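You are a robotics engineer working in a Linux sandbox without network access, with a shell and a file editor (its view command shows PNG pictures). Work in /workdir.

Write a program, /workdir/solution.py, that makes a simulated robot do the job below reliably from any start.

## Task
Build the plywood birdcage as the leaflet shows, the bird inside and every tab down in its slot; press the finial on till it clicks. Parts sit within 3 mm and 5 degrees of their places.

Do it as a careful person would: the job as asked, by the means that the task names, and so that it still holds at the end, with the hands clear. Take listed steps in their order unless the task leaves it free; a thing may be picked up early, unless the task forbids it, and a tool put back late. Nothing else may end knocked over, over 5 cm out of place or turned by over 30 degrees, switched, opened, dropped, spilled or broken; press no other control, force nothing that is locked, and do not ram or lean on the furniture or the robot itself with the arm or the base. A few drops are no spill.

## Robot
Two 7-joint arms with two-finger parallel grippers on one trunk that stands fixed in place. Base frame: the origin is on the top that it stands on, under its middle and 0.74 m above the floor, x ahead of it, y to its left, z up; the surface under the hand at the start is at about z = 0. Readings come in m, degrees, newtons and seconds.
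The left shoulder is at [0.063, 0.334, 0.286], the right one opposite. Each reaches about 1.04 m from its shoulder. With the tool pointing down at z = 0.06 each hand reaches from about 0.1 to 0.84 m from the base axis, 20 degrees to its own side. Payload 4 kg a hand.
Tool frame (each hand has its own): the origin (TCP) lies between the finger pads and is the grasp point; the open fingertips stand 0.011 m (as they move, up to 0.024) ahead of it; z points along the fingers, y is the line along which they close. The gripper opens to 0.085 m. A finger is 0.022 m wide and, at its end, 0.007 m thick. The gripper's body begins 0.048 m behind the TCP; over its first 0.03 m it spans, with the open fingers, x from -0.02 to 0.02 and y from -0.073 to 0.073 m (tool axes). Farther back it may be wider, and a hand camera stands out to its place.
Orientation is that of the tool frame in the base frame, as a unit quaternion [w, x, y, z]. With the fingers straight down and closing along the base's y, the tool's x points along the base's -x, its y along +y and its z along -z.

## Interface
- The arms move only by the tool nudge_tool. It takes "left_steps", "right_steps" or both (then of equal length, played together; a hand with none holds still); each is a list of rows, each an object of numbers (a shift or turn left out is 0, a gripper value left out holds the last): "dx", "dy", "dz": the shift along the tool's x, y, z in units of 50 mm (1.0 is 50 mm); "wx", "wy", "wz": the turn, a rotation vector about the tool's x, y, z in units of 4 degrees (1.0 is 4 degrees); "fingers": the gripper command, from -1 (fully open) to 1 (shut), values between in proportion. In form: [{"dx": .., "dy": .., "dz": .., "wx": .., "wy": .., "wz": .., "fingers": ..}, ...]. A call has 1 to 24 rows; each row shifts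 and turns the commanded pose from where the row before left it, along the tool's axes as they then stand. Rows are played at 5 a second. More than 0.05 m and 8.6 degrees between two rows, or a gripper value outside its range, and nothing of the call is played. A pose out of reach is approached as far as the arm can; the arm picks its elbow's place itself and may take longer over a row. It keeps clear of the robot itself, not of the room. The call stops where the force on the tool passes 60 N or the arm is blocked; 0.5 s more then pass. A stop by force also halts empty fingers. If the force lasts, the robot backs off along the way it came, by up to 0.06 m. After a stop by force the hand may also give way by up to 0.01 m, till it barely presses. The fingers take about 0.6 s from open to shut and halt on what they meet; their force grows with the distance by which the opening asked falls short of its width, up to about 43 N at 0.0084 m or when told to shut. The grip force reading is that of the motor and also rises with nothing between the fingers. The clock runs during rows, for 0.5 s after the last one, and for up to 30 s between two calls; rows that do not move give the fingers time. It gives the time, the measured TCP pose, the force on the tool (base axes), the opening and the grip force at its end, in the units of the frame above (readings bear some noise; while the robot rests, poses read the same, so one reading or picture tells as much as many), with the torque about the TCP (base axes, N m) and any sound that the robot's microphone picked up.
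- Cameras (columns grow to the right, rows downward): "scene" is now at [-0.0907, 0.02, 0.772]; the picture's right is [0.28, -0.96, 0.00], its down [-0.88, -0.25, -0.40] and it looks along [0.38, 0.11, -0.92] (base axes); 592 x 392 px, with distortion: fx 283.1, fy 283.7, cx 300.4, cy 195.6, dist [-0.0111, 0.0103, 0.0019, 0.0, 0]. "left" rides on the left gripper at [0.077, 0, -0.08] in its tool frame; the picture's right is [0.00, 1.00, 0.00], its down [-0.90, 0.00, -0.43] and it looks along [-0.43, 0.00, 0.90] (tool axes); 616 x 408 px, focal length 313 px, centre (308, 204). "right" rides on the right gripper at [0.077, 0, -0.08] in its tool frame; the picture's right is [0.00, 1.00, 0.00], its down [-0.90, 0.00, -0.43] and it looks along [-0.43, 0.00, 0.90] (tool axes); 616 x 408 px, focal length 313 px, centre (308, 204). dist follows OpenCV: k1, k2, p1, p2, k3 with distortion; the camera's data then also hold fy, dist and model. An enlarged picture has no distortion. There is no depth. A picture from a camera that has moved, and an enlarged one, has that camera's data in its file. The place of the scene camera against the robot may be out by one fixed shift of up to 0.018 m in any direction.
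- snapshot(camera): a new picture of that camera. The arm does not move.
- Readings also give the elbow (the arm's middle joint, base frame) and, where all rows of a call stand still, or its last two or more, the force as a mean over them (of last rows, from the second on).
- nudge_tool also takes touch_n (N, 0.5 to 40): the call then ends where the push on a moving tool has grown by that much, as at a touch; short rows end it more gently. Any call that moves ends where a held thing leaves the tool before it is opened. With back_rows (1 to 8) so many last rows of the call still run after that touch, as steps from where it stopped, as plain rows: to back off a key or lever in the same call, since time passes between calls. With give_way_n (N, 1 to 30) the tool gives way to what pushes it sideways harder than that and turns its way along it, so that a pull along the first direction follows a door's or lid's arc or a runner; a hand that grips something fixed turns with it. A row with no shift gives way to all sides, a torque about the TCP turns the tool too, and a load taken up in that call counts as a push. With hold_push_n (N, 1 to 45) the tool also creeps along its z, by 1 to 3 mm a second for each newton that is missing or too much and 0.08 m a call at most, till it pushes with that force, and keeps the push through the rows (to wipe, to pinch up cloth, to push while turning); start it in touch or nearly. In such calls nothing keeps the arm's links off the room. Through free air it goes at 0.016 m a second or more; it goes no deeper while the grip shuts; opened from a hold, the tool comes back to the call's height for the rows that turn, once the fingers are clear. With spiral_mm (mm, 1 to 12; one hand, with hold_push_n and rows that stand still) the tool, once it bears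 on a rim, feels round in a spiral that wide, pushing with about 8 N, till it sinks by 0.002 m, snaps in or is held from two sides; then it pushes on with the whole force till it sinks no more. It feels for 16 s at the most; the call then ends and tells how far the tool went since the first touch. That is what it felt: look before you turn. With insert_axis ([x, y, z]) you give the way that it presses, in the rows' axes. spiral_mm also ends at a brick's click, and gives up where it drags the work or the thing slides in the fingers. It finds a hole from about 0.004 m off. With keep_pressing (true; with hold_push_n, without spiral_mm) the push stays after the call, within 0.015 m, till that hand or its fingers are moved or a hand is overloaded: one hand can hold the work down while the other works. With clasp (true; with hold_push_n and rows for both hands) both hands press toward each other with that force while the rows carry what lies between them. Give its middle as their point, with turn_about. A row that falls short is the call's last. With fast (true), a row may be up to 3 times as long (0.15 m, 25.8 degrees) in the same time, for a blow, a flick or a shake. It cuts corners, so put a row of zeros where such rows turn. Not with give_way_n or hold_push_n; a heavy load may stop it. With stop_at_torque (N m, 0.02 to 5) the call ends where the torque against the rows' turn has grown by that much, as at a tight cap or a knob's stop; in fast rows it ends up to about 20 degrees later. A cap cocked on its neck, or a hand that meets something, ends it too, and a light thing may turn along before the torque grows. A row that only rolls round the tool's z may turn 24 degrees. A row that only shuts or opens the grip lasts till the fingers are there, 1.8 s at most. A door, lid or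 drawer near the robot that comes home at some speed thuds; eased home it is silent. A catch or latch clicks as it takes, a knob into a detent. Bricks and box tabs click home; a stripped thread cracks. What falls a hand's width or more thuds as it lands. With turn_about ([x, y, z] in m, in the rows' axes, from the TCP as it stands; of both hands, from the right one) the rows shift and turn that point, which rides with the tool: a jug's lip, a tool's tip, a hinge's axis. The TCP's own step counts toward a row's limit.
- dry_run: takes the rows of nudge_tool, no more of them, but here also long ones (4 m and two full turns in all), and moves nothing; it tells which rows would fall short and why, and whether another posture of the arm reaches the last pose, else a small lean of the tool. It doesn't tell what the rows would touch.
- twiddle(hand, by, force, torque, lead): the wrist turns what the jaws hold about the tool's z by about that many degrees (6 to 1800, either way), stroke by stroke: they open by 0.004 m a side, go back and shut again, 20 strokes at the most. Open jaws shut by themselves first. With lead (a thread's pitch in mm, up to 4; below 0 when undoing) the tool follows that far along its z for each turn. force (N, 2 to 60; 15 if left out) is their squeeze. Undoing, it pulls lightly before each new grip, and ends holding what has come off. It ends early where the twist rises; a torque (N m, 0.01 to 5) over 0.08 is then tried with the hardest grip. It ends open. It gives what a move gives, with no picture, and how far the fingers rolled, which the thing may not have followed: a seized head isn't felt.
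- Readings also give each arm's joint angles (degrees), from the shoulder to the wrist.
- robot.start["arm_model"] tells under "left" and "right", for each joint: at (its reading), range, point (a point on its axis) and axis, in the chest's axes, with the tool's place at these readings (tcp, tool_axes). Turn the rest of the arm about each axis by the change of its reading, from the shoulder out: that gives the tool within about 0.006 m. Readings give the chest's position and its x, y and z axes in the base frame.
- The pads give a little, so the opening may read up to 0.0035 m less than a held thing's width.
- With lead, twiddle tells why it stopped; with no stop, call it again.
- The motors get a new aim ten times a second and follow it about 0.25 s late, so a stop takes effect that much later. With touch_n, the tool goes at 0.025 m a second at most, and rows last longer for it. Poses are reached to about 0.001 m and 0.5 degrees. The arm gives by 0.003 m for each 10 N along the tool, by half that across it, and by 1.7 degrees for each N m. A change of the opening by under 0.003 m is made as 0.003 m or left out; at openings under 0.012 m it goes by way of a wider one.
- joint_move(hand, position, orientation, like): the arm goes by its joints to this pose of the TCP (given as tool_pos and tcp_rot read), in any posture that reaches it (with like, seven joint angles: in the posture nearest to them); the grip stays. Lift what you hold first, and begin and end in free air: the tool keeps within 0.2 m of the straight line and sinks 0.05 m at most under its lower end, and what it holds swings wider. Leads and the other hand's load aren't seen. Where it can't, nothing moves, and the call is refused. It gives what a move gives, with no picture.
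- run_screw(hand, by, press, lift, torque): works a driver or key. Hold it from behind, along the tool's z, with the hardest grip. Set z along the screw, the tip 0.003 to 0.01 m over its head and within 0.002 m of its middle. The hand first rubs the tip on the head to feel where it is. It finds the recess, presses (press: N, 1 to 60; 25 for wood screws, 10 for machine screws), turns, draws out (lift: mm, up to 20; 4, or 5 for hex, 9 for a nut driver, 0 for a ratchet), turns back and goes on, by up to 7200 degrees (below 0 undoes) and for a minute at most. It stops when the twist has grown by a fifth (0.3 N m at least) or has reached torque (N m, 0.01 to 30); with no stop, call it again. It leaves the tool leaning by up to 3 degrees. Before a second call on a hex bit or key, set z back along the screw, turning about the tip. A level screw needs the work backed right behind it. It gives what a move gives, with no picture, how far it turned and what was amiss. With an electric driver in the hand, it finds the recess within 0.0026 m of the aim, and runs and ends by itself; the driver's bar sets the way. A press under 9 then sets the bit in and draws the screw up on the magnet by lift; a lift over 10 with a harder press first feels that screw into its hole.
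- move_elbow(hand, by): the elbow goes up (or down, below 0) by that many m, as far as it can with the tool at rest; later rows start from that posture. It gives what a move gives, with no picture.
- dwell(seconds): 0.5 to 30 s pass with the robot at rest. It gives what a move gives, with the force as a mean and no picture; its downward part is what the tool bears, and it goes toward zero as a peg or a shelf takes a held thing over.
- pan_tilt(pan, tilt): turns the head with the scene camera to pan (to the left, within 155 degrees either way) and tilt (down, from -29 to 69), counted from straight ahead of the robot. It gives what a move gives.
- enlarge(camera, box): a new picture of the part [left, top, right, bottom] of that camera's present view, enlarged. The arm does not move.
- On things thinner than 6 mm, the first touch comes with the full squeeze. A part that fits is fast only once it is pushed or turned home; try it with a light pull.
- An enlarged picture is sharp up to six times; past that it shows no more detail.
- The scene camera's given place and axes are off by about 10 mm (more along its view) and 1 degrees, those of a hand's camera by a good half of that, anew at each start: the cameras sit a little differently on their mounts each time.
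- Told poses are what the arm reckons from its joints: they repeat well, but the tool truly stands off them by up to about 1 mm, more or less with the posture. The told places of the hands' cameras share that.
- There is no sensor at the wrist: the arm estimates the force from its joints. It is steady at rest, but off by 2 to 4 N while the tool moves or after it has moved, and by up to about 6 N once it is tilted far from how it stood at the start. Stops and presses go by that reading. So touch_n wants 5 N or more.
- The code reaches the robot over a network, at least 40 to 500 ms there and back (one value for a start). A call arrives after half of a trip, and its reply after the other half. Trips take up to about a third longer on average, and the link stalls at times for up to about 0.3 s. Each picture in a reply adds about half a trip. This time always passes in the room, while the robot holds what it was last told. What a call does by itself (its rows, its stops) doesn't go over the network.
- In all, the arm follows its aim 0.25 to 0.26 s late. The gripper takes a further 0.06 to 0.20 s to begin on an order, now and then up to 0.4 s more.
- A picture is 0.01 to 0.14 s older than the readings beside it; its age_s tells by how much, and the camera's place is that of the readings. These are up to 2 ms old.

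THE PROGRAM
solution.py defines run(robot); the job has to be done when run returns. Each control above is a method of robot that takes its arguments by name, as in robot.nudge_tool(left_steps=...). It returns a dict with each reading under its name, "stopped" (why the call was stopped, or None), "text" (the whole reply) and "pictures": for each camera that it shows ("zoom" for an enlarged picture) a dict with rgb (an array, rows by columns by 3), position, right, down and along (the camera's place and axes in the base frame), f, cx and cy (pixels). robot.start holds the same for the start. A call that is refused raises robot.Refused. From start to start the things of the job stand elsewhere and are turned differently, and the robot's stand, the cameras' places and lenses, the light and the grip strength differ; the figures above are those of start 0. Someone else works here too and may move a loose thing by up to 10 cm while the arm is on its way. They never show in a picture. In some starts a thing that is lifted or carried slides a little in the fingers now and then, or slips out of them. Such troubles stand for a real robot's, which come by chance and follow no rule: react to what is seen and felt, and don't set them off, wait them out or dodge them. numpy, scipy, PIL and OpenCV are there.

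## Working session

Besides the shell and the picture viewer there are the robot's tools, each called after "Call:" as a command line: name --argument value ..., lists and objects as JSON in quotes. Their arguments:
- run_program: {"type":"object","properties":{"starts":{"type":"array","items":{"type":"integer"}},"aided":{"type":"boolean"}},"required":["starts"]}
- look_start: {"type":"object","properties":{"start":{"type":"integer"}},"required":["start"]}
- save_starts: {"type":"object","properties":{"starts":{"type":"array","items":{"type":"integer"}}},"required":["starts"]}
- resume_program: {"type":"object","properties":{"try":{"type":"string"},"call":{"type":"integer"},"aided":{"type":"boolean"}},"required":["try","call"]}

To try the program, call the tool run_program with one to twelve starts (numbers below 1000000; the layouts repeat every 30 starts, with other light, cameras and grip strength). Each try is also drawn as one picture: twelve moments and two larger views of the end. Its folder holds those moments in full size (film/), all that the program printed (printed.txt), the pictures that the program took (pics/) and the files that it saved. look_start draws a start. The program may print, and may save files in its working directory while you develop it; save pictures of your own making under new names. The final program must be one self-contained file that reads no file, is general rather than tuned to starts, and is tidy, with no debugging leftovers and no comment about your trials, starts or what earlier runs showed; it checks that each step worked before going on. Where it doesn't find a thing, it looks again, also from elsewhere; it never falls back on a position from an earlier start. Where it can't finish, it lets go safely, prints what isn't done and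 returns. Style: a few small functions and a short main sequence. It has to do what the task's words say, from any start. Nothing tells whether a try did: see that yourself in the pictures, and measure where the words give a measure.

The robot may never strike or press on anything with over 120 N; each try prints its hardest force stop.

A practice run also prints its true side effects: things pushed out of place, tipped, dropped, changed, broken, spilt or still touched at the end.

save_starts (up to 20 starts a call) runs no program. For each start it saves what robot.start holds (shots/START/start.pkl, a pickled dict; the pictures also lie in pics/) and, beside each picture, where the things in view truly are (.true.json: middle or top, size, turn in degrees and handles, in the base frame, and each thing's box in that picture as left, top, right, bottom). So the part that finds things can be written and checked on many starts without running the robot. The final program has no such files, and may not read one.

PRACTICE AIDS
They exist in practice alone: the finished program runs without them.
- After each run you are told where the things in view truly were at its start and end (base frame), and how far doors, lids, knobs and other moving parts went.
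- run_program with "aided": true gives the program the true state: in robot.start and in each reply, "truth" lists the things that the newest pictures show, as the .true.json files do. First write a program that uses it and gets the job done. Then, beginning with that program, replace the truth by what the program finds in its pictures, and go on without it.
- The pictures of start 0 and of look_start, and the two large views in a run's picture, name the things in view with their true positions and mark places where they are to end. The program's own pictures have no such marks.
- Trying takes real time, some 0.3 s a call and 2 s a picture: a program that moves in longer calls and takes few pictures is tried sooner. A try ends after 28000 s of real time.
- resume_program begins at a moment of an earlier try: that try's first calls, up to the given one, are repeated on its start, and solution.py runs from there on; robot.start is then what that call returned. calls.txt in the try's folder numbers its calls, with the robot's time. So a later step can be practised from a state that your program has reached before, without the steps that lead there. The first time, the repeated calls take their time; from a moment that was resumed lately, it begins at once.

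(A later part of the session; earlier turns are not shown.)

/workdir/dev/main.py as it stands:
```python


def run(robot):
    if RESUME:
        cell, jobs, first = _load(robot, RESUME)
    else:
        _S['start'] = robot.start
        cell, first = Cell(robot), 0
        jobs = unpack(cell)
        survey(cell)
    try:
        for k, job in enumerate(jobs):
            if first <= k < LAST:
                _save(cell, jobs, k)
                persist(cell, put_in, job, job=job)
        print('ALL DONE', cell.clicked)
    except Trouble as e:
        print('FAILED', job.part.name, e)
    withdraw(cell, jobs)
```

```bash
cd /workdir/dev; wc -l s1.py s2.py s3.py hook.py main.py; cat s1.py
```

```text
  428 s1.py
  188 s2.py
  753 s3.py
  105 hook.py
   19 main.py
 1493 total
"""Builds the plywood birdcage: bird, door, three sides, roof frame, two arches and the finial.

Every part has a small 3-D model.  The cameras find a part by matching the model's edges to a
picture; a hand looks again just before each grip and each insertion, and after letting go.
Poses are 4x4 matrices in the base frame; lengths are in metres unless marked as millimetres.
"""
from dataclasses import dataclass, field, replace
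from functools import cached_property, lru_cache
from itertools import product

import cv2
import numpy as np
from scipy.interpolate import RegularGridInterpolator
from scipy.ndimage import distance_transform_edt, gaussian_filter1d
from scipy.optimize import least_squares
from scipy.spatial import cKDTree
from scipy.spatial.transform import Rotation

MM, DEG = 1e-3, np.pi / 180
inv, norm = np.linalg.inv, np.linalg.norm


class Trouble(Exception):
    """A step did not work."""


# ---------------------------------------------------------------- poses

def motion(v):
    """The pose for a shift v[:3] and a rotation vector v[3:]; v may be a stack of such."""
    v = np.asarray(v, float)
    T = np.zeros(v.shape[:-1] + (4, 4))
    T[..., :3, :3] = Rotation.from_rotvec(v[..., 3:]).as_matrix()
    T[..., :3, 3], T[..., 3, 3] = v[..., :3], 1
    return T


def amount(T):
    """The shift and rotation vector of a pose."""
    return np.r_[T[:3, 3], Rotation.from_matrix(T[:3, :3]).as_rotvec()]


def shift(x=0.0, y=0.0, z=0.0):
    return motion([x, y, z, 0, 0, 0])


def turn(x=0.0, y=0.0, z=0.0):
    """A rotation, in degrees."""
    return motion([0, 0, 0, x * DEG, y * DEG, z * DEG])


def spread(x=0.0, y=0.0, z=0.0, rx=0.0, ry=0.0, rz=0.0):
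    """Six amounts of motion, given in millimetres and degrees."""
    return np.array([x * MM, y * MM, z * MM, rx * DEG, ry * DEG, rz * DEG])


def apply(T, points):
    return points @ T[:3, :3].T + T[:3, 3]


def unit(v):
    return v / (norm(v, axis=-1, keepdims=True) + 1e-12)


def heading(v):
    return np.arctan2(v[1], v[0]) / DEG


def level(T):
    """The pose on the table under T, with the same heading."""
    return shift(*T[:2, 3]) @ turn(z=heading(T[:, 0]))


DOWN = turn(y=180)      # fingers straight down, closing along y
UPRIGHT = turn(x=90)    # stands a drawing in the xy plane up in the xz plane


# ---------------------------------------------------------------- models of the parts (millimetres)

TABLE, GROUND, DARK, PALE, PLY = (205, 203, 198), (140, 128, 118), (130, 90, 70), (175, 130, 82), (185, 150, 95)
BURNT, HOLE, TEAL, YELLOW, BLACK = (100, 68, 44), (35, 27, 22), (38, 120, 115), (205, 155, 25), (45, 45, 45)


def box(w, h, x=0.0, y=0.0):
    return np.array([(-w, -h), (w, -h), (w, h), (-w, h)]) / 2 + (x, y)


def arc(a, b, start, end, n, x=0.0, y=0.0):
    t = np.linspace(start, end, n) * DEG
    return np.c_[x + a * np.cos(t), y + b * np.sin(t)]


def disc(r, x=0.0, y=0.0):
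    return arc(r, r, 0, 330, 12, x, y)


def mirrored(*pieces):
    """A whole outline from its right half, which is drawn from the bottom up."""
    half = np.vstack(pieces)
    return np.vstack([half, half[::-1] * (-1, 1)])


def fourfold(*loops):
    return [loop @ turn(z=a)[:2, :2].T for a in (0, 90, 180, 270) for loop in loops]


def plate(outline, holes, low, high, colour, rim, inside=None, frame=np.eye(4)):
    """The faces of a cut sheet, each as (loops, colour). Outlines run anticlockwise."""
    def lift(loop, z):
        return apply(frame, np.c_[loop, np.full(len(loop), z)] * MM)
    loops = [np.asarray(outline, float)] + [hole[::-1] for hole in holes]
    faces = [([lift(loop, high) for loop in loops], colour), ([lift(loop[::-1], low) for loop in loops], colour)]
    for k, loop in enumerate(loops):
        a, b = lift(loop, low), lift(loop, high)
        faces += [([np.array([a[i - 1], a[i], b[i], b[i - 1]])], inside if k and inside else rim)
                  for i in range(len(loop))]
    return faces


def lathe(profile, colour):
    """The faces of a turned part, from (radius, height) pairs that run from the bottom up."""
    rings = [np.c_[arc(r, r, 0, 345, 24), np.full(24, z)] * MM for r, z in profile]
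    faces = [([rings[0][::-1]], colour), ([rings[-1]], colour)]
    return faces + [([np.array([a[i - 1], a[i], b[i], b[i - 1]])], colour)
                    for a, b in zip(rings, rings[1:]) for i in range(24)]


class Shape:
    """Faces to draw, and points along their edges to look for in a picture."""

    def __init__(self, faces, spacing=2 * MM):
        self.loops = [loops for loops, _ in faces]
        self.colour = np.array([colour for _, colour in faces], float)
        self.corner = np.array([loops[0][0] for loops in self.loops])
        self.normal = unit(np.array([np.cross(loops[0], np.roll(loops[0], -1, 0)).sum(0) * 1e6
                                     for loops in self.loops]))
        edges = {}
        for face, loops in enumerate(self.loops):
            for loop in loops:
                for a, b in zip(loop, np.roll(loop, -1, 0)):
                    edges.setdefault(frozenset(map(tuple, np.round([a, b], 6))), [a, b]).append(face)
        rows = []
        for a, b, *sides in edges.values():
            n = int(norm(b - a) / spacing) + 1
            rows += [[*(a + (b - a) * (i + 0.5) / n), *unit(b - a), sides[0], sides[-1]] for i in range(n)]
        rows = np.array(rows)
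        self.point, self.along, self.sides = rows[:, :3], rows[:, 3:6], rows[:, 6:].astype(int)
        self.low, self.high = self.point.min(0), self.point.max(0)
        self.tree = cKDTree(self.point)


def wall_shape(colour, lower_windows):
    outline = mirrored([(20.5, -13), (22, -11.5), (22, 0), (39, 0), (39, 90), (27, 90), (27, 95.8),
                        (25.8, 97), (14.2, 97), (13, 95.8), (13, 90)])
    holes = [np.vstack([[(x - 5, 62), (x + 5, 62)], arc(5, 5, 0, 180, 5, x, 79)]) for x in range(-28, 29, 14)]
    holes += [box(10, 48, x, 32) for x in lower_windows]
    return Shape(plate(outline, holes, -2, 2, colour, BURNT, frame=UPRIGHT))


def arch_shape(colour, under, crown):
    foot = [(35.5, 0), (35.5, -3.8), (36.7, -5), (46.3, -5), (47.5, -3.8), (47.5, 0)]
    outline = mirrored(under, arc(33, 28, 80, 0, 11), foot, arc(50, 48, 0, 82, 14), crown)
    holes = [disc(2.25, side * x, z) for side in (-1, 1) for x, z in ((19.4, 33.8), (31.7, 24.7), (39.4, 11.9))]
    return Shape(plate(outline, holes, -2, 2, colour, BURNT, frame=UPRIGHT))


@lru_cache
def gripper_shape(gap):
    """A generous outline of the two fingers; it hides whatever lies behind them."""
    g, tip = gap / 2 / MM, fingertip(gap) / MM
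    pad = [(g, tip - 38), (g + 7.5, tip - 38), (g + 7.5, tip), (g, tip)]
    link = [(g + 1, -50), (72, -50), (g + 32, tip - 52), (g + 15, tip - 30), (g + 13, tip - 5), (g + 1, tip - 5)]
    frames = [turn(z=a) @ UPRIGHT for a in (90, -90)]
    return Shape([face for frame in frames for outline, half in ((pad, 11.5), (link, 10))
                  for face in plate(outline, [], -half, half, BLACK, BLACK, frame=frame)], spacing=1)


def fingertip(gap):
    """How far the fingertips stand ahead of the TCP at this opening."""
    return -0.0329 + np.sqrt(0.0571 ** 2 - (gap / 2 - 0.0051) ** 2)


BIRD_OUTLINE = [(-1, 34.5), (5, 35), (10, 37.3), (13, 40.5), (14, 44), (14, 47.7), (17, 51.4), (22.7, 53.3), (17, 55.3),
                (14.5, 58.7), (10.5, 60), (6.5, 58.8), (4, 56), (3.2, 53.3), (-3, 53.3), (-9.5, 51.5), (-25, 56),
                (-22, 48), (-14.5, 41.5), (-11, 37.8), (-6, 35.2)]
FINIAL_PROFILE = [(7, 0), (9, 1.5), (9, 10.8), (3.5, 15.4), (6.5, 19.3), (6.4, 22.2), (1.9, 27.8)]
SHAPES = {
    "plinth": Shape(plate(box(116, 116), fourfold(box(45, 4.6, 0, 42)) + [disc(3.5)], 0, 18, DARK, BURNT, HOLE)
                    + plate(box(110, 110), [], 1, 4, HOLE, HOLE)),
    "stand": Shape(plate(box(100, 230), [], 0, 18, PALE, PALE), 3 * MM),
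    "board": Shape(plate(box(130, 285), [], 0, 14, PALE, PALE), 3 * MM),
    "door": wall_shape(TEAL, (-28, 28)),
    "side": wall_shape(PLY, range(-28, 29, 14)),
    "roof frame": Shape(plate(box(108, 108), [box(52, 52)] + fourfold(box(15.2, 5, -20, 42), box(15.2, 5, 20, 42),
                                                                      box(4.6, 13, 0, 41.5)), 0, 6, DARK, BURNT, HOLE)),
    "slotted arch": arch_shape(TEAL, [(1, 28)], [(3.5, 47.9), (2.3, 46), (2.3, 38)]),
    "spiked arch": arch_shape(PLY, [(2.3, 38), (2.3, 30), (3.6, 27.8)], [(2, 48), (2, 56), (1, 57)]),
    "bird": Shape(plate(BIRD_OUTLINE, [], -3, 3, YELLOW, BURNT, frame=UPRIGHT)
                  + lathe([(3, -9), (3, -0.1), (6, 0), (6, 20), (2.9, 26), (2.9, 34)], PLY)),
    "finial": Shape(lathe(FINIAL_PROFILE, YELLOW), 1 * MM),
}


class Thing:
    """A part as the program believes it to be: a shape, and its place on whatever carries it."""

    def __init__(self, name, base=None, local=np.eye(4), shape=None):
        self.name, self.base, self.local, self.shape = name, base, local, shape or SHAPES[name]

    @property
    def pose(self):
        return self.base.pose @ self.local if self.base else self.local

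    @pose.setter
    def pose(self, T):
        self.local = inv(self.base.pose) @ T if self.base else T

    def put(self, base, pose):
        self.base = base
        self.pose = pose

    @property
    def root(self):
        return self.base.root if self.base else self

    @property
    def middle(self):
        return apply(self.pose, (self.shape.low + self.shape.high) / 2)

    def extent(self, margin):
        """The corners of a box around it."""
        return apply(self.pose, np.array(list(product(*zip(self.shape.low - margin, self.shape.high + margin)))))

    def rides_on(self, other):
        return self is other or (self.base is not None and self.base.rides_on(other))


# ---------------------------------------------------------------- seeing

class Picture:
    """One picture without distortion, and the pose of the camera that took it."""

    def __init__(self, data):
        self.rgb = data["rgb"].astype(np.float32)
        self.grey = np.median(self.rgb, (0, 1))
        self.f, self.centre = data["f"], np.array([data["cx"], data["cy"]])
        self.pose = camera_pose(data)

    def pixels(self, seen):
        """Pixels of points that are given in the camera's frame."""
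        return self.centre + self.f * seen[..., :2] / np.maximum(seen[..., 2:], 1e-3)

    def on_plane(self, pixels, z):
        """Where the rays through these pixels meet the level z."""
        rays = np.c_[(pixels - self.centre) / self.f, np.ones(len(pixels))] @ self.pose[:3, :3].T
        return self.pose[:3, 3] + rays * ((z - self.pose[2, 3]) / rays[:, 2:])

    def tint(self, first, second):
        """By how much one colour channel outweighs another, taking the table as grey."""
        rgb = cv2.GaussianBlur(self.rgb, (0, 0), 0.7) / self.grey + 0.03
        return (rgb[..., first] - rgb[..., second]) / (rgb[..., first] + rgb[..., second])

    @cached_property
    def yellow(self):
        """How much of each pixel something yellow covers, in light or shade: 0 to 1."""
        r, g, b = cv2.split(cv2.GaussianBlur(self.rgb, (0, 0), 0.7) / self.grey)
        chroma, around = g - b - np.abs(r - g), np.ones((5, 5))
        near = cv2.dilate((self.tint(1, 2) - np.abs(self.tint(0, 1)) > 0.16).astype(np.uint8), around)
        return near * np.clip(1.6 * chroma / np.maximum(cv2.dilate(chroma, around), 0.05) - 0.3, 0, 1).astype(np.float32)

    def showing(self, thing):
        """The image in which to look for a thing. The finial is round and shaded all over: only its outline tells."""
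        return self.yellow[..., None] * np.float32(YELLOW) if thing.name == "finial" else self.rgb


def camera_pose(data):
    T = shift(*data["position"])
    T[:3, :3] = Rotation.from_matrix(np.c_[data["right"], data["down"], data["along"]]).as_matrix()
    return T


def sample(image, pixels, how=cv2.INTER_LINEAR):
    """Values of an image at an (m, n, 2) array of pixels."""
    return cv2.remap(image, pixels.astype(np.float32), None, how, borderMode=cv2.BORDER_REPLICATE)


def render(pic, things):
    """Flat colour, inverse depth and face number of each pixel, as the picture should show them.
    A thing that is drawn alone may lie on anything: its ground is a mean of table, wood and shadow."""
    h, w = pic.rgb.shape[:2]
    near, number = np.zeros((h, w), np.float32), np.zeros((h, w), np.float32)
    colours, firsts = [TABLE if len(things) > 1 else GROUND], []
    u, v = (np.arange(w) - pic.centre[0]) / pic.f, (np.arange(h) - pic.centre[1]) / pic.f
    for thing in things:
        shape, T = thing.shape, inv(pic.pose) @ thing.pose
        normal = shape.normal @ T[:3, :3].T
        offset = (normal * apply(T, shape.corner)).sum(1)
        firsts.append(len(colours))
        colours += list(shape.colour * (0.62 + 0.38 * np.clip(shape.normal @ thing.pose[2, :3], -0.3, 1))[:, None])
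        for face in np.flatnonzero(offset < -1e-5):
            loops = [pic.pixels(apply(T, loop)).clip(-3e4, 3e4) for loop in shape.loops[face]]
            x0, y0 = np.maximum(loops[0].min(0), 0).astype(int)
            x1, y1 = np.minimum(loops[0].max(0) + 2, (w, h)).astype(int)
            if x1 > x0 and y1 > y0:
                mask = np.zeros((y1 - y0, x1 - x0), np.uint8)
                cv2.fillPoly(mask, [np.round((loop - (x0, y0)) * 16).astype(np.int32) for loop in loops], 1, shift=4)
                a, b, c = normal[face] / offset[face]
                depths = apply(T, shape.loops[face][0])[:, 2]
                here = np.minimum(a * u[x0:x1] + b * v[y0:y1, None] + c, 1 / max(depths.min(), 1e-3))
                front = (mask > 0) & (here > near[y0:y1, x0:x1])
                near[y0:y1, x0:x1][front] = here[front]
                number[y0:y1, x0:x1][front] = firsts[-1] + face
    return np.array(colours, np.float32)[number.astype(int)], near, number, firsts


def visible_edges(pic, things, wanted, gap=2.0):
    """Edge points of the wanted things that should show: base frame points, directions along the
    edge, and the step in colour between `gap` pixels on one side and on the other."""
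    colour, near, number, firsts = render(pic, things)
    if wanted[0].name == "finial":
        colour = (np.searchsorted(firsts, number, "right") == things.index(wanted[0]) + 1)[..., None] * np.float32(YELLOW)
    colour = cv2.GaussianBlur(colour, (0, 0), gap / 3)
    found = [np.zeros((0, 9))]
    for thing in wanted:
        shape, T = thing.shape, inv(pic.pose) @ thing.pose
        seen, normals = apply(T, shape.point), shape.normal[shape.sides] @ T[:3, :3].T
        facing = ((normals * seen[:, None]).sum(2) < 0).sum(1)
        crease = (normals[:, 0] * normals[:, 1]).sum(1) < 0.7
        at, across = edge_pixels(pic, seen, shape.along @ T[:3, :3].T)
        keep = ((facing == 1) | (facing == 2) & crease) & (seen[:, 2] > 0.02)
        if not keep.any():
            continue
        keep &= (at > 5).all(1) & (at < np.array(pic.rgb.shape[1::-1]) - 6).all(1)
        sides = np.array([-1, 1])[:, None, None] * across
        own = sample(number, at + 1.5 * sides, cv2.INTER_NEAREST)[..., None] == shape.sides + firsts[things.index(thing)]
        free = sample(near, at + 1.5 * sides, cv2.INTER_NEAREST) * (seen[:, 2] - 3 * MM) < 1
        step = np.diff(sample(colour, at + gap * sides), axis=0)[0]
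        keep &= (own.any(2) | free).all(0) & (norm(step, axis=1) > 25)
        found.append(np.c_[apply(thing.pose, shape.point), shape.along @ thing.pose[:3, :3].T, step][keep])
    return np.split(np.vstack(found), 3, axis=1)


def edge_pixels(pic, seen, along):
    """Pixels of edge points given in the camera's frame, and the direction across the edge there."""
    at = pic.pixels(seen)
    tangent = unit(pic.pixels(seen + 1e-4 * along) - at)
    return at, np.c_[-tangent[:, 1], tangent[:, 0]]


def leverage(pic, T, points, across):
    """Pixels that edge points move across their edge for each of the six motions of their frame T (seen from the camera)."""
    seen = apply(T, points)
    pull = np.c_[across, -(across * seen[:, :2]).sum(1) / seen[:, 2]] * pic.f / seen[:, 2:] @ T[:3, :3]
    return np.c_[pull, np.cross(points, pull)]


def scan(pic, things, thing, span, tolerance, frame=None, wanted=None):
    """Tries a grid of motions of the thing, up to `span` in `frame`, and moves it to the one that
    suits the picture best. Returns how well that suits, at most 1."""
    frame = thing.pose if frame is None else frame
    T, gap = inv(pic.pose) @ frame, max(1.5, tolerance * pic.f / (inv(pic.pose) @ thing.pose)[2, 3])
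    points, along, step = visible_edges(pic, things, wanted or [t for t in things if t.rides_on(thing)], gap)
    seen = apply(inv(pic.pose), points)
    across = edge_pixels(pic, seen, along @ pic.pose[:3, :3])[1]
    sweep = np.abs(leverage(pic, T, apply(inv(T), seen), across)) @ span
    telling = np.flatnonzero(sweep > 0.25 * sweep.max(initial=4 * gap))
    if len(telling) < 5:
        return 0.0
    chosen = np.random.default_rng(0).permutation(telling)[:250]
    seen, step, across = seen[chosen], step[chosen], np.c_[across[chosen], 0 * chosen] * gap * seen[chosen, 2:] / pic.f
    probes = apply(inv(T), np.vstack([seen - across, seen + across]))
    pitch = np.repeat([tolerance, tolerance / np.percentile(norm(probes, axis=1), 80)], 3)
    axes = [np.linspace(-s, s, 2 * int(np.ceil(s / p)) + 1) for s, p in zip(span, pitch)]
    grid = np.stack(np.meshgrid(*axes), -1).reshape(-1, 6)
    image, size = cv2.GaussianBlur(pic.showing(thing), (0, 0), gap / 3), norm(step, axis=1)
    probes, scores = np.c_[probes, np.ones(len(probes))].T.astype(np.float32), []
    for part in np.array_split(grid, len(grid) // 2000 + 1):
        moved = ((T @ motion(part))[:, :3].astype(np.float32) @ probes).transpose(0, 2, 1)
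        a, b = np.split(sample(image, pic.pixels(moved)), 2, axis=1)
        match = np.einsum("hnc,nc->hn", b - a, (step / size[:, None] ** 2).astype(np.float32))
        scores.append(np.clip(match / 0.6, -0.5, 1) @ np.minimum(size, 80) / np.minimum(size, 80).sum())
    scores = np.concatenate(scores)
    best = (scores - 0.08 * norm(grid / np.maximum(span, 1e-9), axis=1)).argmax()
    thing.pose = frame @ motion(grid[best]) @ inv(frame) @ thing.pose
    return scores[best]


def find_edges(image, at, across, step, reach):
    """Offsets, along `across`, of the image's edges that match the expected colour steps; NaN for none."""
    s = np.arange(-reach - 3, reach + 3.1, 0.5)
    line = at[:, None] + across[:, None] * s[:, None]
    beside = np.c_[across[:, 1], -across[:, 0]][:, None]
    profile = np.einsum("nsc,nc->ns", sum(sample(image, line + k * beside) for k in (-1.5, 0, 1.5)) / 3, unit(step))
    slope = 2 * gaussian_filter1d(profile, 2.0, axis=1, order=1, mode="nearest")
    peak = (slope[:, 1:-1] >= slope[:, :-2]) & (slope[:, 1:-1] > slope[:, 2:]) & (np.abs(s[1:-1]) <= reach)
    merit = peak * np.minimum(slope[:, 1:-1], 0.3 * norm(step, axis=1)[:, None]) * (1 - 0.4 * (s[1:-1] / reach) ** 2)
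    i, rows = merit.argmax(1) + 1, np.arange(len(at))
    a, b, c = slope[rows, i - 1], slope[rows, i], slope[rows, i + 1]
    offset = s[i] + 0.25 * (a - c) / np.minimum(a - 2 * b + c, -1e-6)
    return np.where(merit.max(1) > np.maximum(1.5, 0.035 * norm(step, axis=1)), offset, np.nan)


def fit(pic, things, thing, slack, reach=2 * MM, frame=None, wanted=None):
    """Moves the thing so that its edges lie on the picture's. `slack` is how far it may be expected
    to move in `frame`, `reach` how far off an edge may be. Returns the share of edges that were found."""
    frame = thing.pose if frame is None else frame
    wanted = wanted or [t for t in things if t.rides_on(thing)]
    held, x = inv(frame) @ thing.pose, np.zeros(6)
    widest = max(3.0, reach * pic.f / (inv(pic.pose) @ thing.pose)[2, 3])
    for k, radius in enumerate(np.geomspace(widest, 2.5, 6)):
        if k % 2 == 0:
            points, along, step = visible_edges(pic, things, wanted)
            if len(points) < 12:
                return 0.0
            back = inv(frame @ motion(x))
            points, along = apply(back, points), along @ back[:3, :3].T
        T = inv(pic.pose) @ frame @ motion(x)
        at, across = edge_pixels(pic, apply(T, points), along @ T[:3, :3].T)
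        offset = find_edges(pic.showing(thing), at, across, step, radius)
        good = np.isfinite(offset)
        J, offset, dx = leverage(pic, T, points, across)[good], offset[good], np.zeros(6)
        prior = 1 / np.maximum(slack, 1e-7) ** 2
        for scale in np.geomspace(radius, max(0.5, radius / 6), 5):
            weight = 1 / (1 + ((offset - J @ dx) / scale) ** 2)
            dx = np.linalg.solve(J.T * weight @ J + np.diag(prior), J.T * weight @ offset - prior * x)
        x = amount(motion(x) @ motion(dx))
        thing.pose = frame @ motion(x) @ held
    return (np.abs(offset - J @ dx) < 1.2).sum() / len(points)
```

```bash
cd /workdir/dev; cat s2.py
```

```text
# ---------------------------------------------------------------- moving

PARKED = np.array([-50, 0, 0, 100, 0, 80, 0]) * DEG     # joint angles: elbow up, hand out to the side
TRAVEL_HEIGHT = 0.26


def raised(T, height=TRAVEL_HEIGHT):
    """The pose above T at this height. At the travel height a hand and its load clear everything on the table."""
    return shift(z=max(0, height + 0.05 * (1 + T[2, 2]) - T[2, 3])) @ T


class Arm:
    """The kinematics of one arm with its elbow up and its wrist bent down."""

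    def __init__(self, start, side):
        model, chest = start["arm_model"][side], shift(*start["chest position"])
        chest[:3, :3] = np.transpose(start["chest axes"])
        self.zero, self.limits = np.radians(model["at"]), np.radians(model["range"])
        self.point, self.axis = apply(chest, np.array(model["point"])), unit(model["axis"] @ chest[:3, :3].T)
        self.tool = chest @ shift(*model["tcp"]) @ motion([0, 0, 0, *Rotation.from_matrix(model["tool_axes"]).inv().as_rotvec()])

    def forward(self, angles):
        """Tool poses and Jacobians for a stack of joint angles."""
        T, lines = np.tile(np.eye(4), (len(angles), 1, 1)), []
        for point, axis, angle in zip(self.point, self.axis, (angles - self.zero).T):
            lines.append((T[:, :3] @ np.r_[point, 1], T[:, :3, :3] @ axis))
            T = T @ shift(*point) @ motion(np.outer(angle, np.r_[0, 0, 0, axis])) @ shift(*-point)
        T = T @ self.tool
        return T, np.stack([np.c_[np.cross(axis, T[:, :3, 3] - point), 0.3 * axis] for point, axis in lines], 2)

    def solve(self, poses):
        """Joint angles for a stack of tool poses, and how far they stay from the joints' limits (below 0: out of reach)."""
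        poses, angles = np.array(poses), np.tile([0.5, 0.4, 0, 1.6, 0, 1.1, 0], (len(poses), 1))
        for _ in range(45):
            T, J = self.forward(angles)
            J[:, :, 2] = 0
            twist = Rotation.from_matrix(poses[:, :3, :3] @ T[:, :3, :3].transpose(0, 2, 1)).as_rotvec()
            error = np.c_[poses[:, :3, 3] - T[:, :3, 3], 0.3 * twist][..., None]
            step = (J.transpose(0, 2, 1) @ np.linalg.solve(J @ J.transpose(0, 2, 1) + 1e-4 * np.eye(6), error))[..., 0]
            angles += step / np.maximum(1, np.abs(step).max(1, keepdims=True) / 0.4)
            angles[:, [3, 5]] = np.maximum(angles[:, [3, 5]], 0.1)
        angles = (angles + np.pi) % (2 * np.pi) - np.pi
        margin = np.minimum(angles - self.limits[:, 0], self.limits[:, 1] - angles)
        margin[:, [3, 5]] = np.minimum(margin[:, [3, 5]], (angles[:, [3, 5]] - 15 * DEG) / 2)
        return angles, np.where(norm(error, axis=(1, 2)) < 1 * MM, margin.min(1), -1)


class Hand:
    """One arm with its gripper and camera."""

    def __init__(self, cell, side):
        self.cell, self.side, self.arm = cell, side, Arm(cell.reply, side)
        self.tool = Thing(side + " hand", shape=gripper_shape(0.085))
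        self.update()
        self.lens = Picture(cell.reply["pictures"][side])
        self.mount = inv(self.pose) @ self.lens.pose

    def update(self):
        def reading(name):
            return self.cell.reply[f"{self.side}_{name}"]
        self.pose = shift(*reading("tool_pos"))
        self.pose[:3, :3] = Rotation.from_quat(np.roll(reading("tcp_rot"), -1)).as_matrix()
        self.gap, self.angles = reading("finger_gap"), np.radians(reading("joint angles"))
        self.tool.pose, self.tool.shape = self.pose, gripper_shape(round(self.gap, 3))

    def play(self, rows, **options):
        """Plays rows of nudge_tool. Returns why they were stopped, or None."""
        for i in range(0, len(rows), 24):
            stopped = self.cell.call("nudge_tool", **{self.side + "_steps": rows[i:i + 24]}, **options)["stopped"]
            if stopped and "left the tool" in stopped:
                raise Trouble(f"a part slipped out of the {self.side} hand")
            if stopped:
                return stopped

    def move(self, *poses, step=0.045, **options):
        """Goes through the poses along straight lines. Returns why it was stopped, or None."""
        rows = []
        for here, there in zip((self.pose, *poses), poses):
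            v = amount(inv(here) @ there)
            n = int(max(norm(v[:3]) / step, norm(v[3:]) / (8 * DEG))) + 1
            rows += [np.r_[v[:3] @ motion(v * i / n)[:3, :3] / 0.05, v[3:] / (4 * DEG)] / n for i in range(n)]
        return self.play([dict(zip(("dx", "dy", "dz", "wx", "wy", "wz"), row.tolist())) for row in rows], **options)

    def off(self, pose):
        """How far the hand is from a pose; a turn counts as the way that it moves a point 0.1 m away."""
        return norm(amount(inv(self.pose) @ pose) * np.repeat([1, 0.1], 3))

    def go(self, *poses, within=2 * MM, **options):
        """Moves through free air and corrects the last pose till it is that near."""
        for _ in range(4):
            stopped = self.move(*poses, **options)
            if stopped:
                raise Trouble(f"the {self.side} hand was stopped ({stopped})")
            if self.off(poses[-1]) < within:
                return
            poses = poses[-1:]
        if self.off(poses[-1]) > within + 2 * MM:
            raise Trouble(f"the {self.side} hand fell short")

    def way(self, start, goal):
        """Poses from start to goal that keep off the shoulder and turn the wrist as its joints allow."""
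        first, last = self.arm.solve([start, goal])[0]
        first += 2 * np.pi * np.round((self.angles - first) / (2 * np.pi))
        s = np.linspace(0, 1, 3 + int(max(np.abs(last - first).max() / (7 * DEG), norm((goal - start)[:3, 3]) / 0.04)))[1:-1, None]
        path, shoulder = self.arm.forward(first + s * (last - first))[0], self.arm.point[1, :2]
        nearest = min(0.3, norm(start[:2, 3] - shoulder), norm(goal[:2, 3] - shoulder))
        for T, place in zip(path, start[:3, 3] + s * (goal - start)[:3, 3]):
            T[:3, 3] = *(shoulder + unit(place[:2] - shoulder) * max(nearest, norm(place[:2] - shoulder))), place[2]
        return [start, *path, goal]

    def travel(self, goal, height=TRAVEL_HEIGHT):
        """Rises to that height and crosses the table to a pose."""
        if self.off(goal) > 4 * MM:
            self.go(*self.way(raised(self.pose, height), goal), within=4 * MM)

    def swing(self, angles):
        """Goes by the joints to this posture."""
        T = self.arm.forward(angles[None])[0][0]
        self.cell.call("joint_move", hand=self.side, position=T[:3, 3].tolist(), like=np.degrees(angles).tolist(),
                       orientation=np.roll(Rotation.from_matrix(T[:3, :3]).as_quat(), 1).tolist())

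    def park(self):
        goal = self.arm.forward(PARKED[None])[0][0]
        if self.off(goal) > 0.02:
            self.travel(goal)
        if np.abs(self.angles - PARKED).max() > 15 * DEG:
            self.swing(PARKED)

    def fingers(self, gap):
        self.play([{"fingers": float(np.clip(1 - 2 * gap / 0.085, -1, 1))}])

    def look(self, points=None):
        """A picture from the hand's camera, enlarged so that it just holds these points."""
        return self.cell.picture(self.side, self.lens, self.pose @ self.mount, points)


class Cell:
    """The robot, and the things that it believes to be on the table."""

    def __init__(self, robot):
        self.robot, self.reply = robot, robot.start
        self.hands = [Hand(self, side) for side in ("left", "right")]
        self.things = [hand.tool for hand in self.hands]
        self.lens, self.correction = Picture(self.reply["pictures"]["scene"]), np.eye(4)
        self.working, self.move, self.clutter, self.clicked = self.hands[1], None, None, False

    def call(self, control, **arguments):
        try:
            self.reply = getattr(self.robot, control)(**arguments)
        except self.robot.Refused as refusal:
            raise Trouble(f"{control} was refused ({refusal})")
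        self.clicked |= any(sound in str(self.reply.get("heard")) for sound in ("snap", "click"))
        if control != "enlarge":
            for hand in self.hands:
                hand.update()
        return self.reply

    def use(self, hand):
        """Makes room for this hand."""
        self.working = hand
        for other in self.hands:
            if other is not hand:
                other.park()

    def add(self, name, base=None, local=np.eye(4)):
        self.things.append(Thing(name, base, local))
        return self.things[-1]

    def named(self, name):
        return next(thing for thing in self.things if thing.name == name)

    def picture(self, camera, lens, pose, points):
        size = np.array(lens.rgb.shape[1::-1])
        at = np.array([(0, 0), size]) if points is None else lens.pixels(apply(inv(pose), points)).clip(0, size)
        half = size * np.clip((np.ptp(at, axis=0) / size).max(), 1 / 6, 1) / 2
        middle = np.clip((at.min(0) + at.max(0)) / 2, half, size - half)
        corners = np.r_[middle - half, middle + half].round().astype(int).tolist()
        pic = Picture(self.call("enlarge", camera=camera, box=corners)["pictures"]["zoom"])
        pic.grey, pic.pose = lens.grey, pose
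        return pic

    def overview(self, points):
        """A picture from the scene camera, with both arms out of the way."""
        for hand in self.hands:
            hand.park()
        return self.picture("scene", self.lens, self.correction @ self.lens.pose, points)
```

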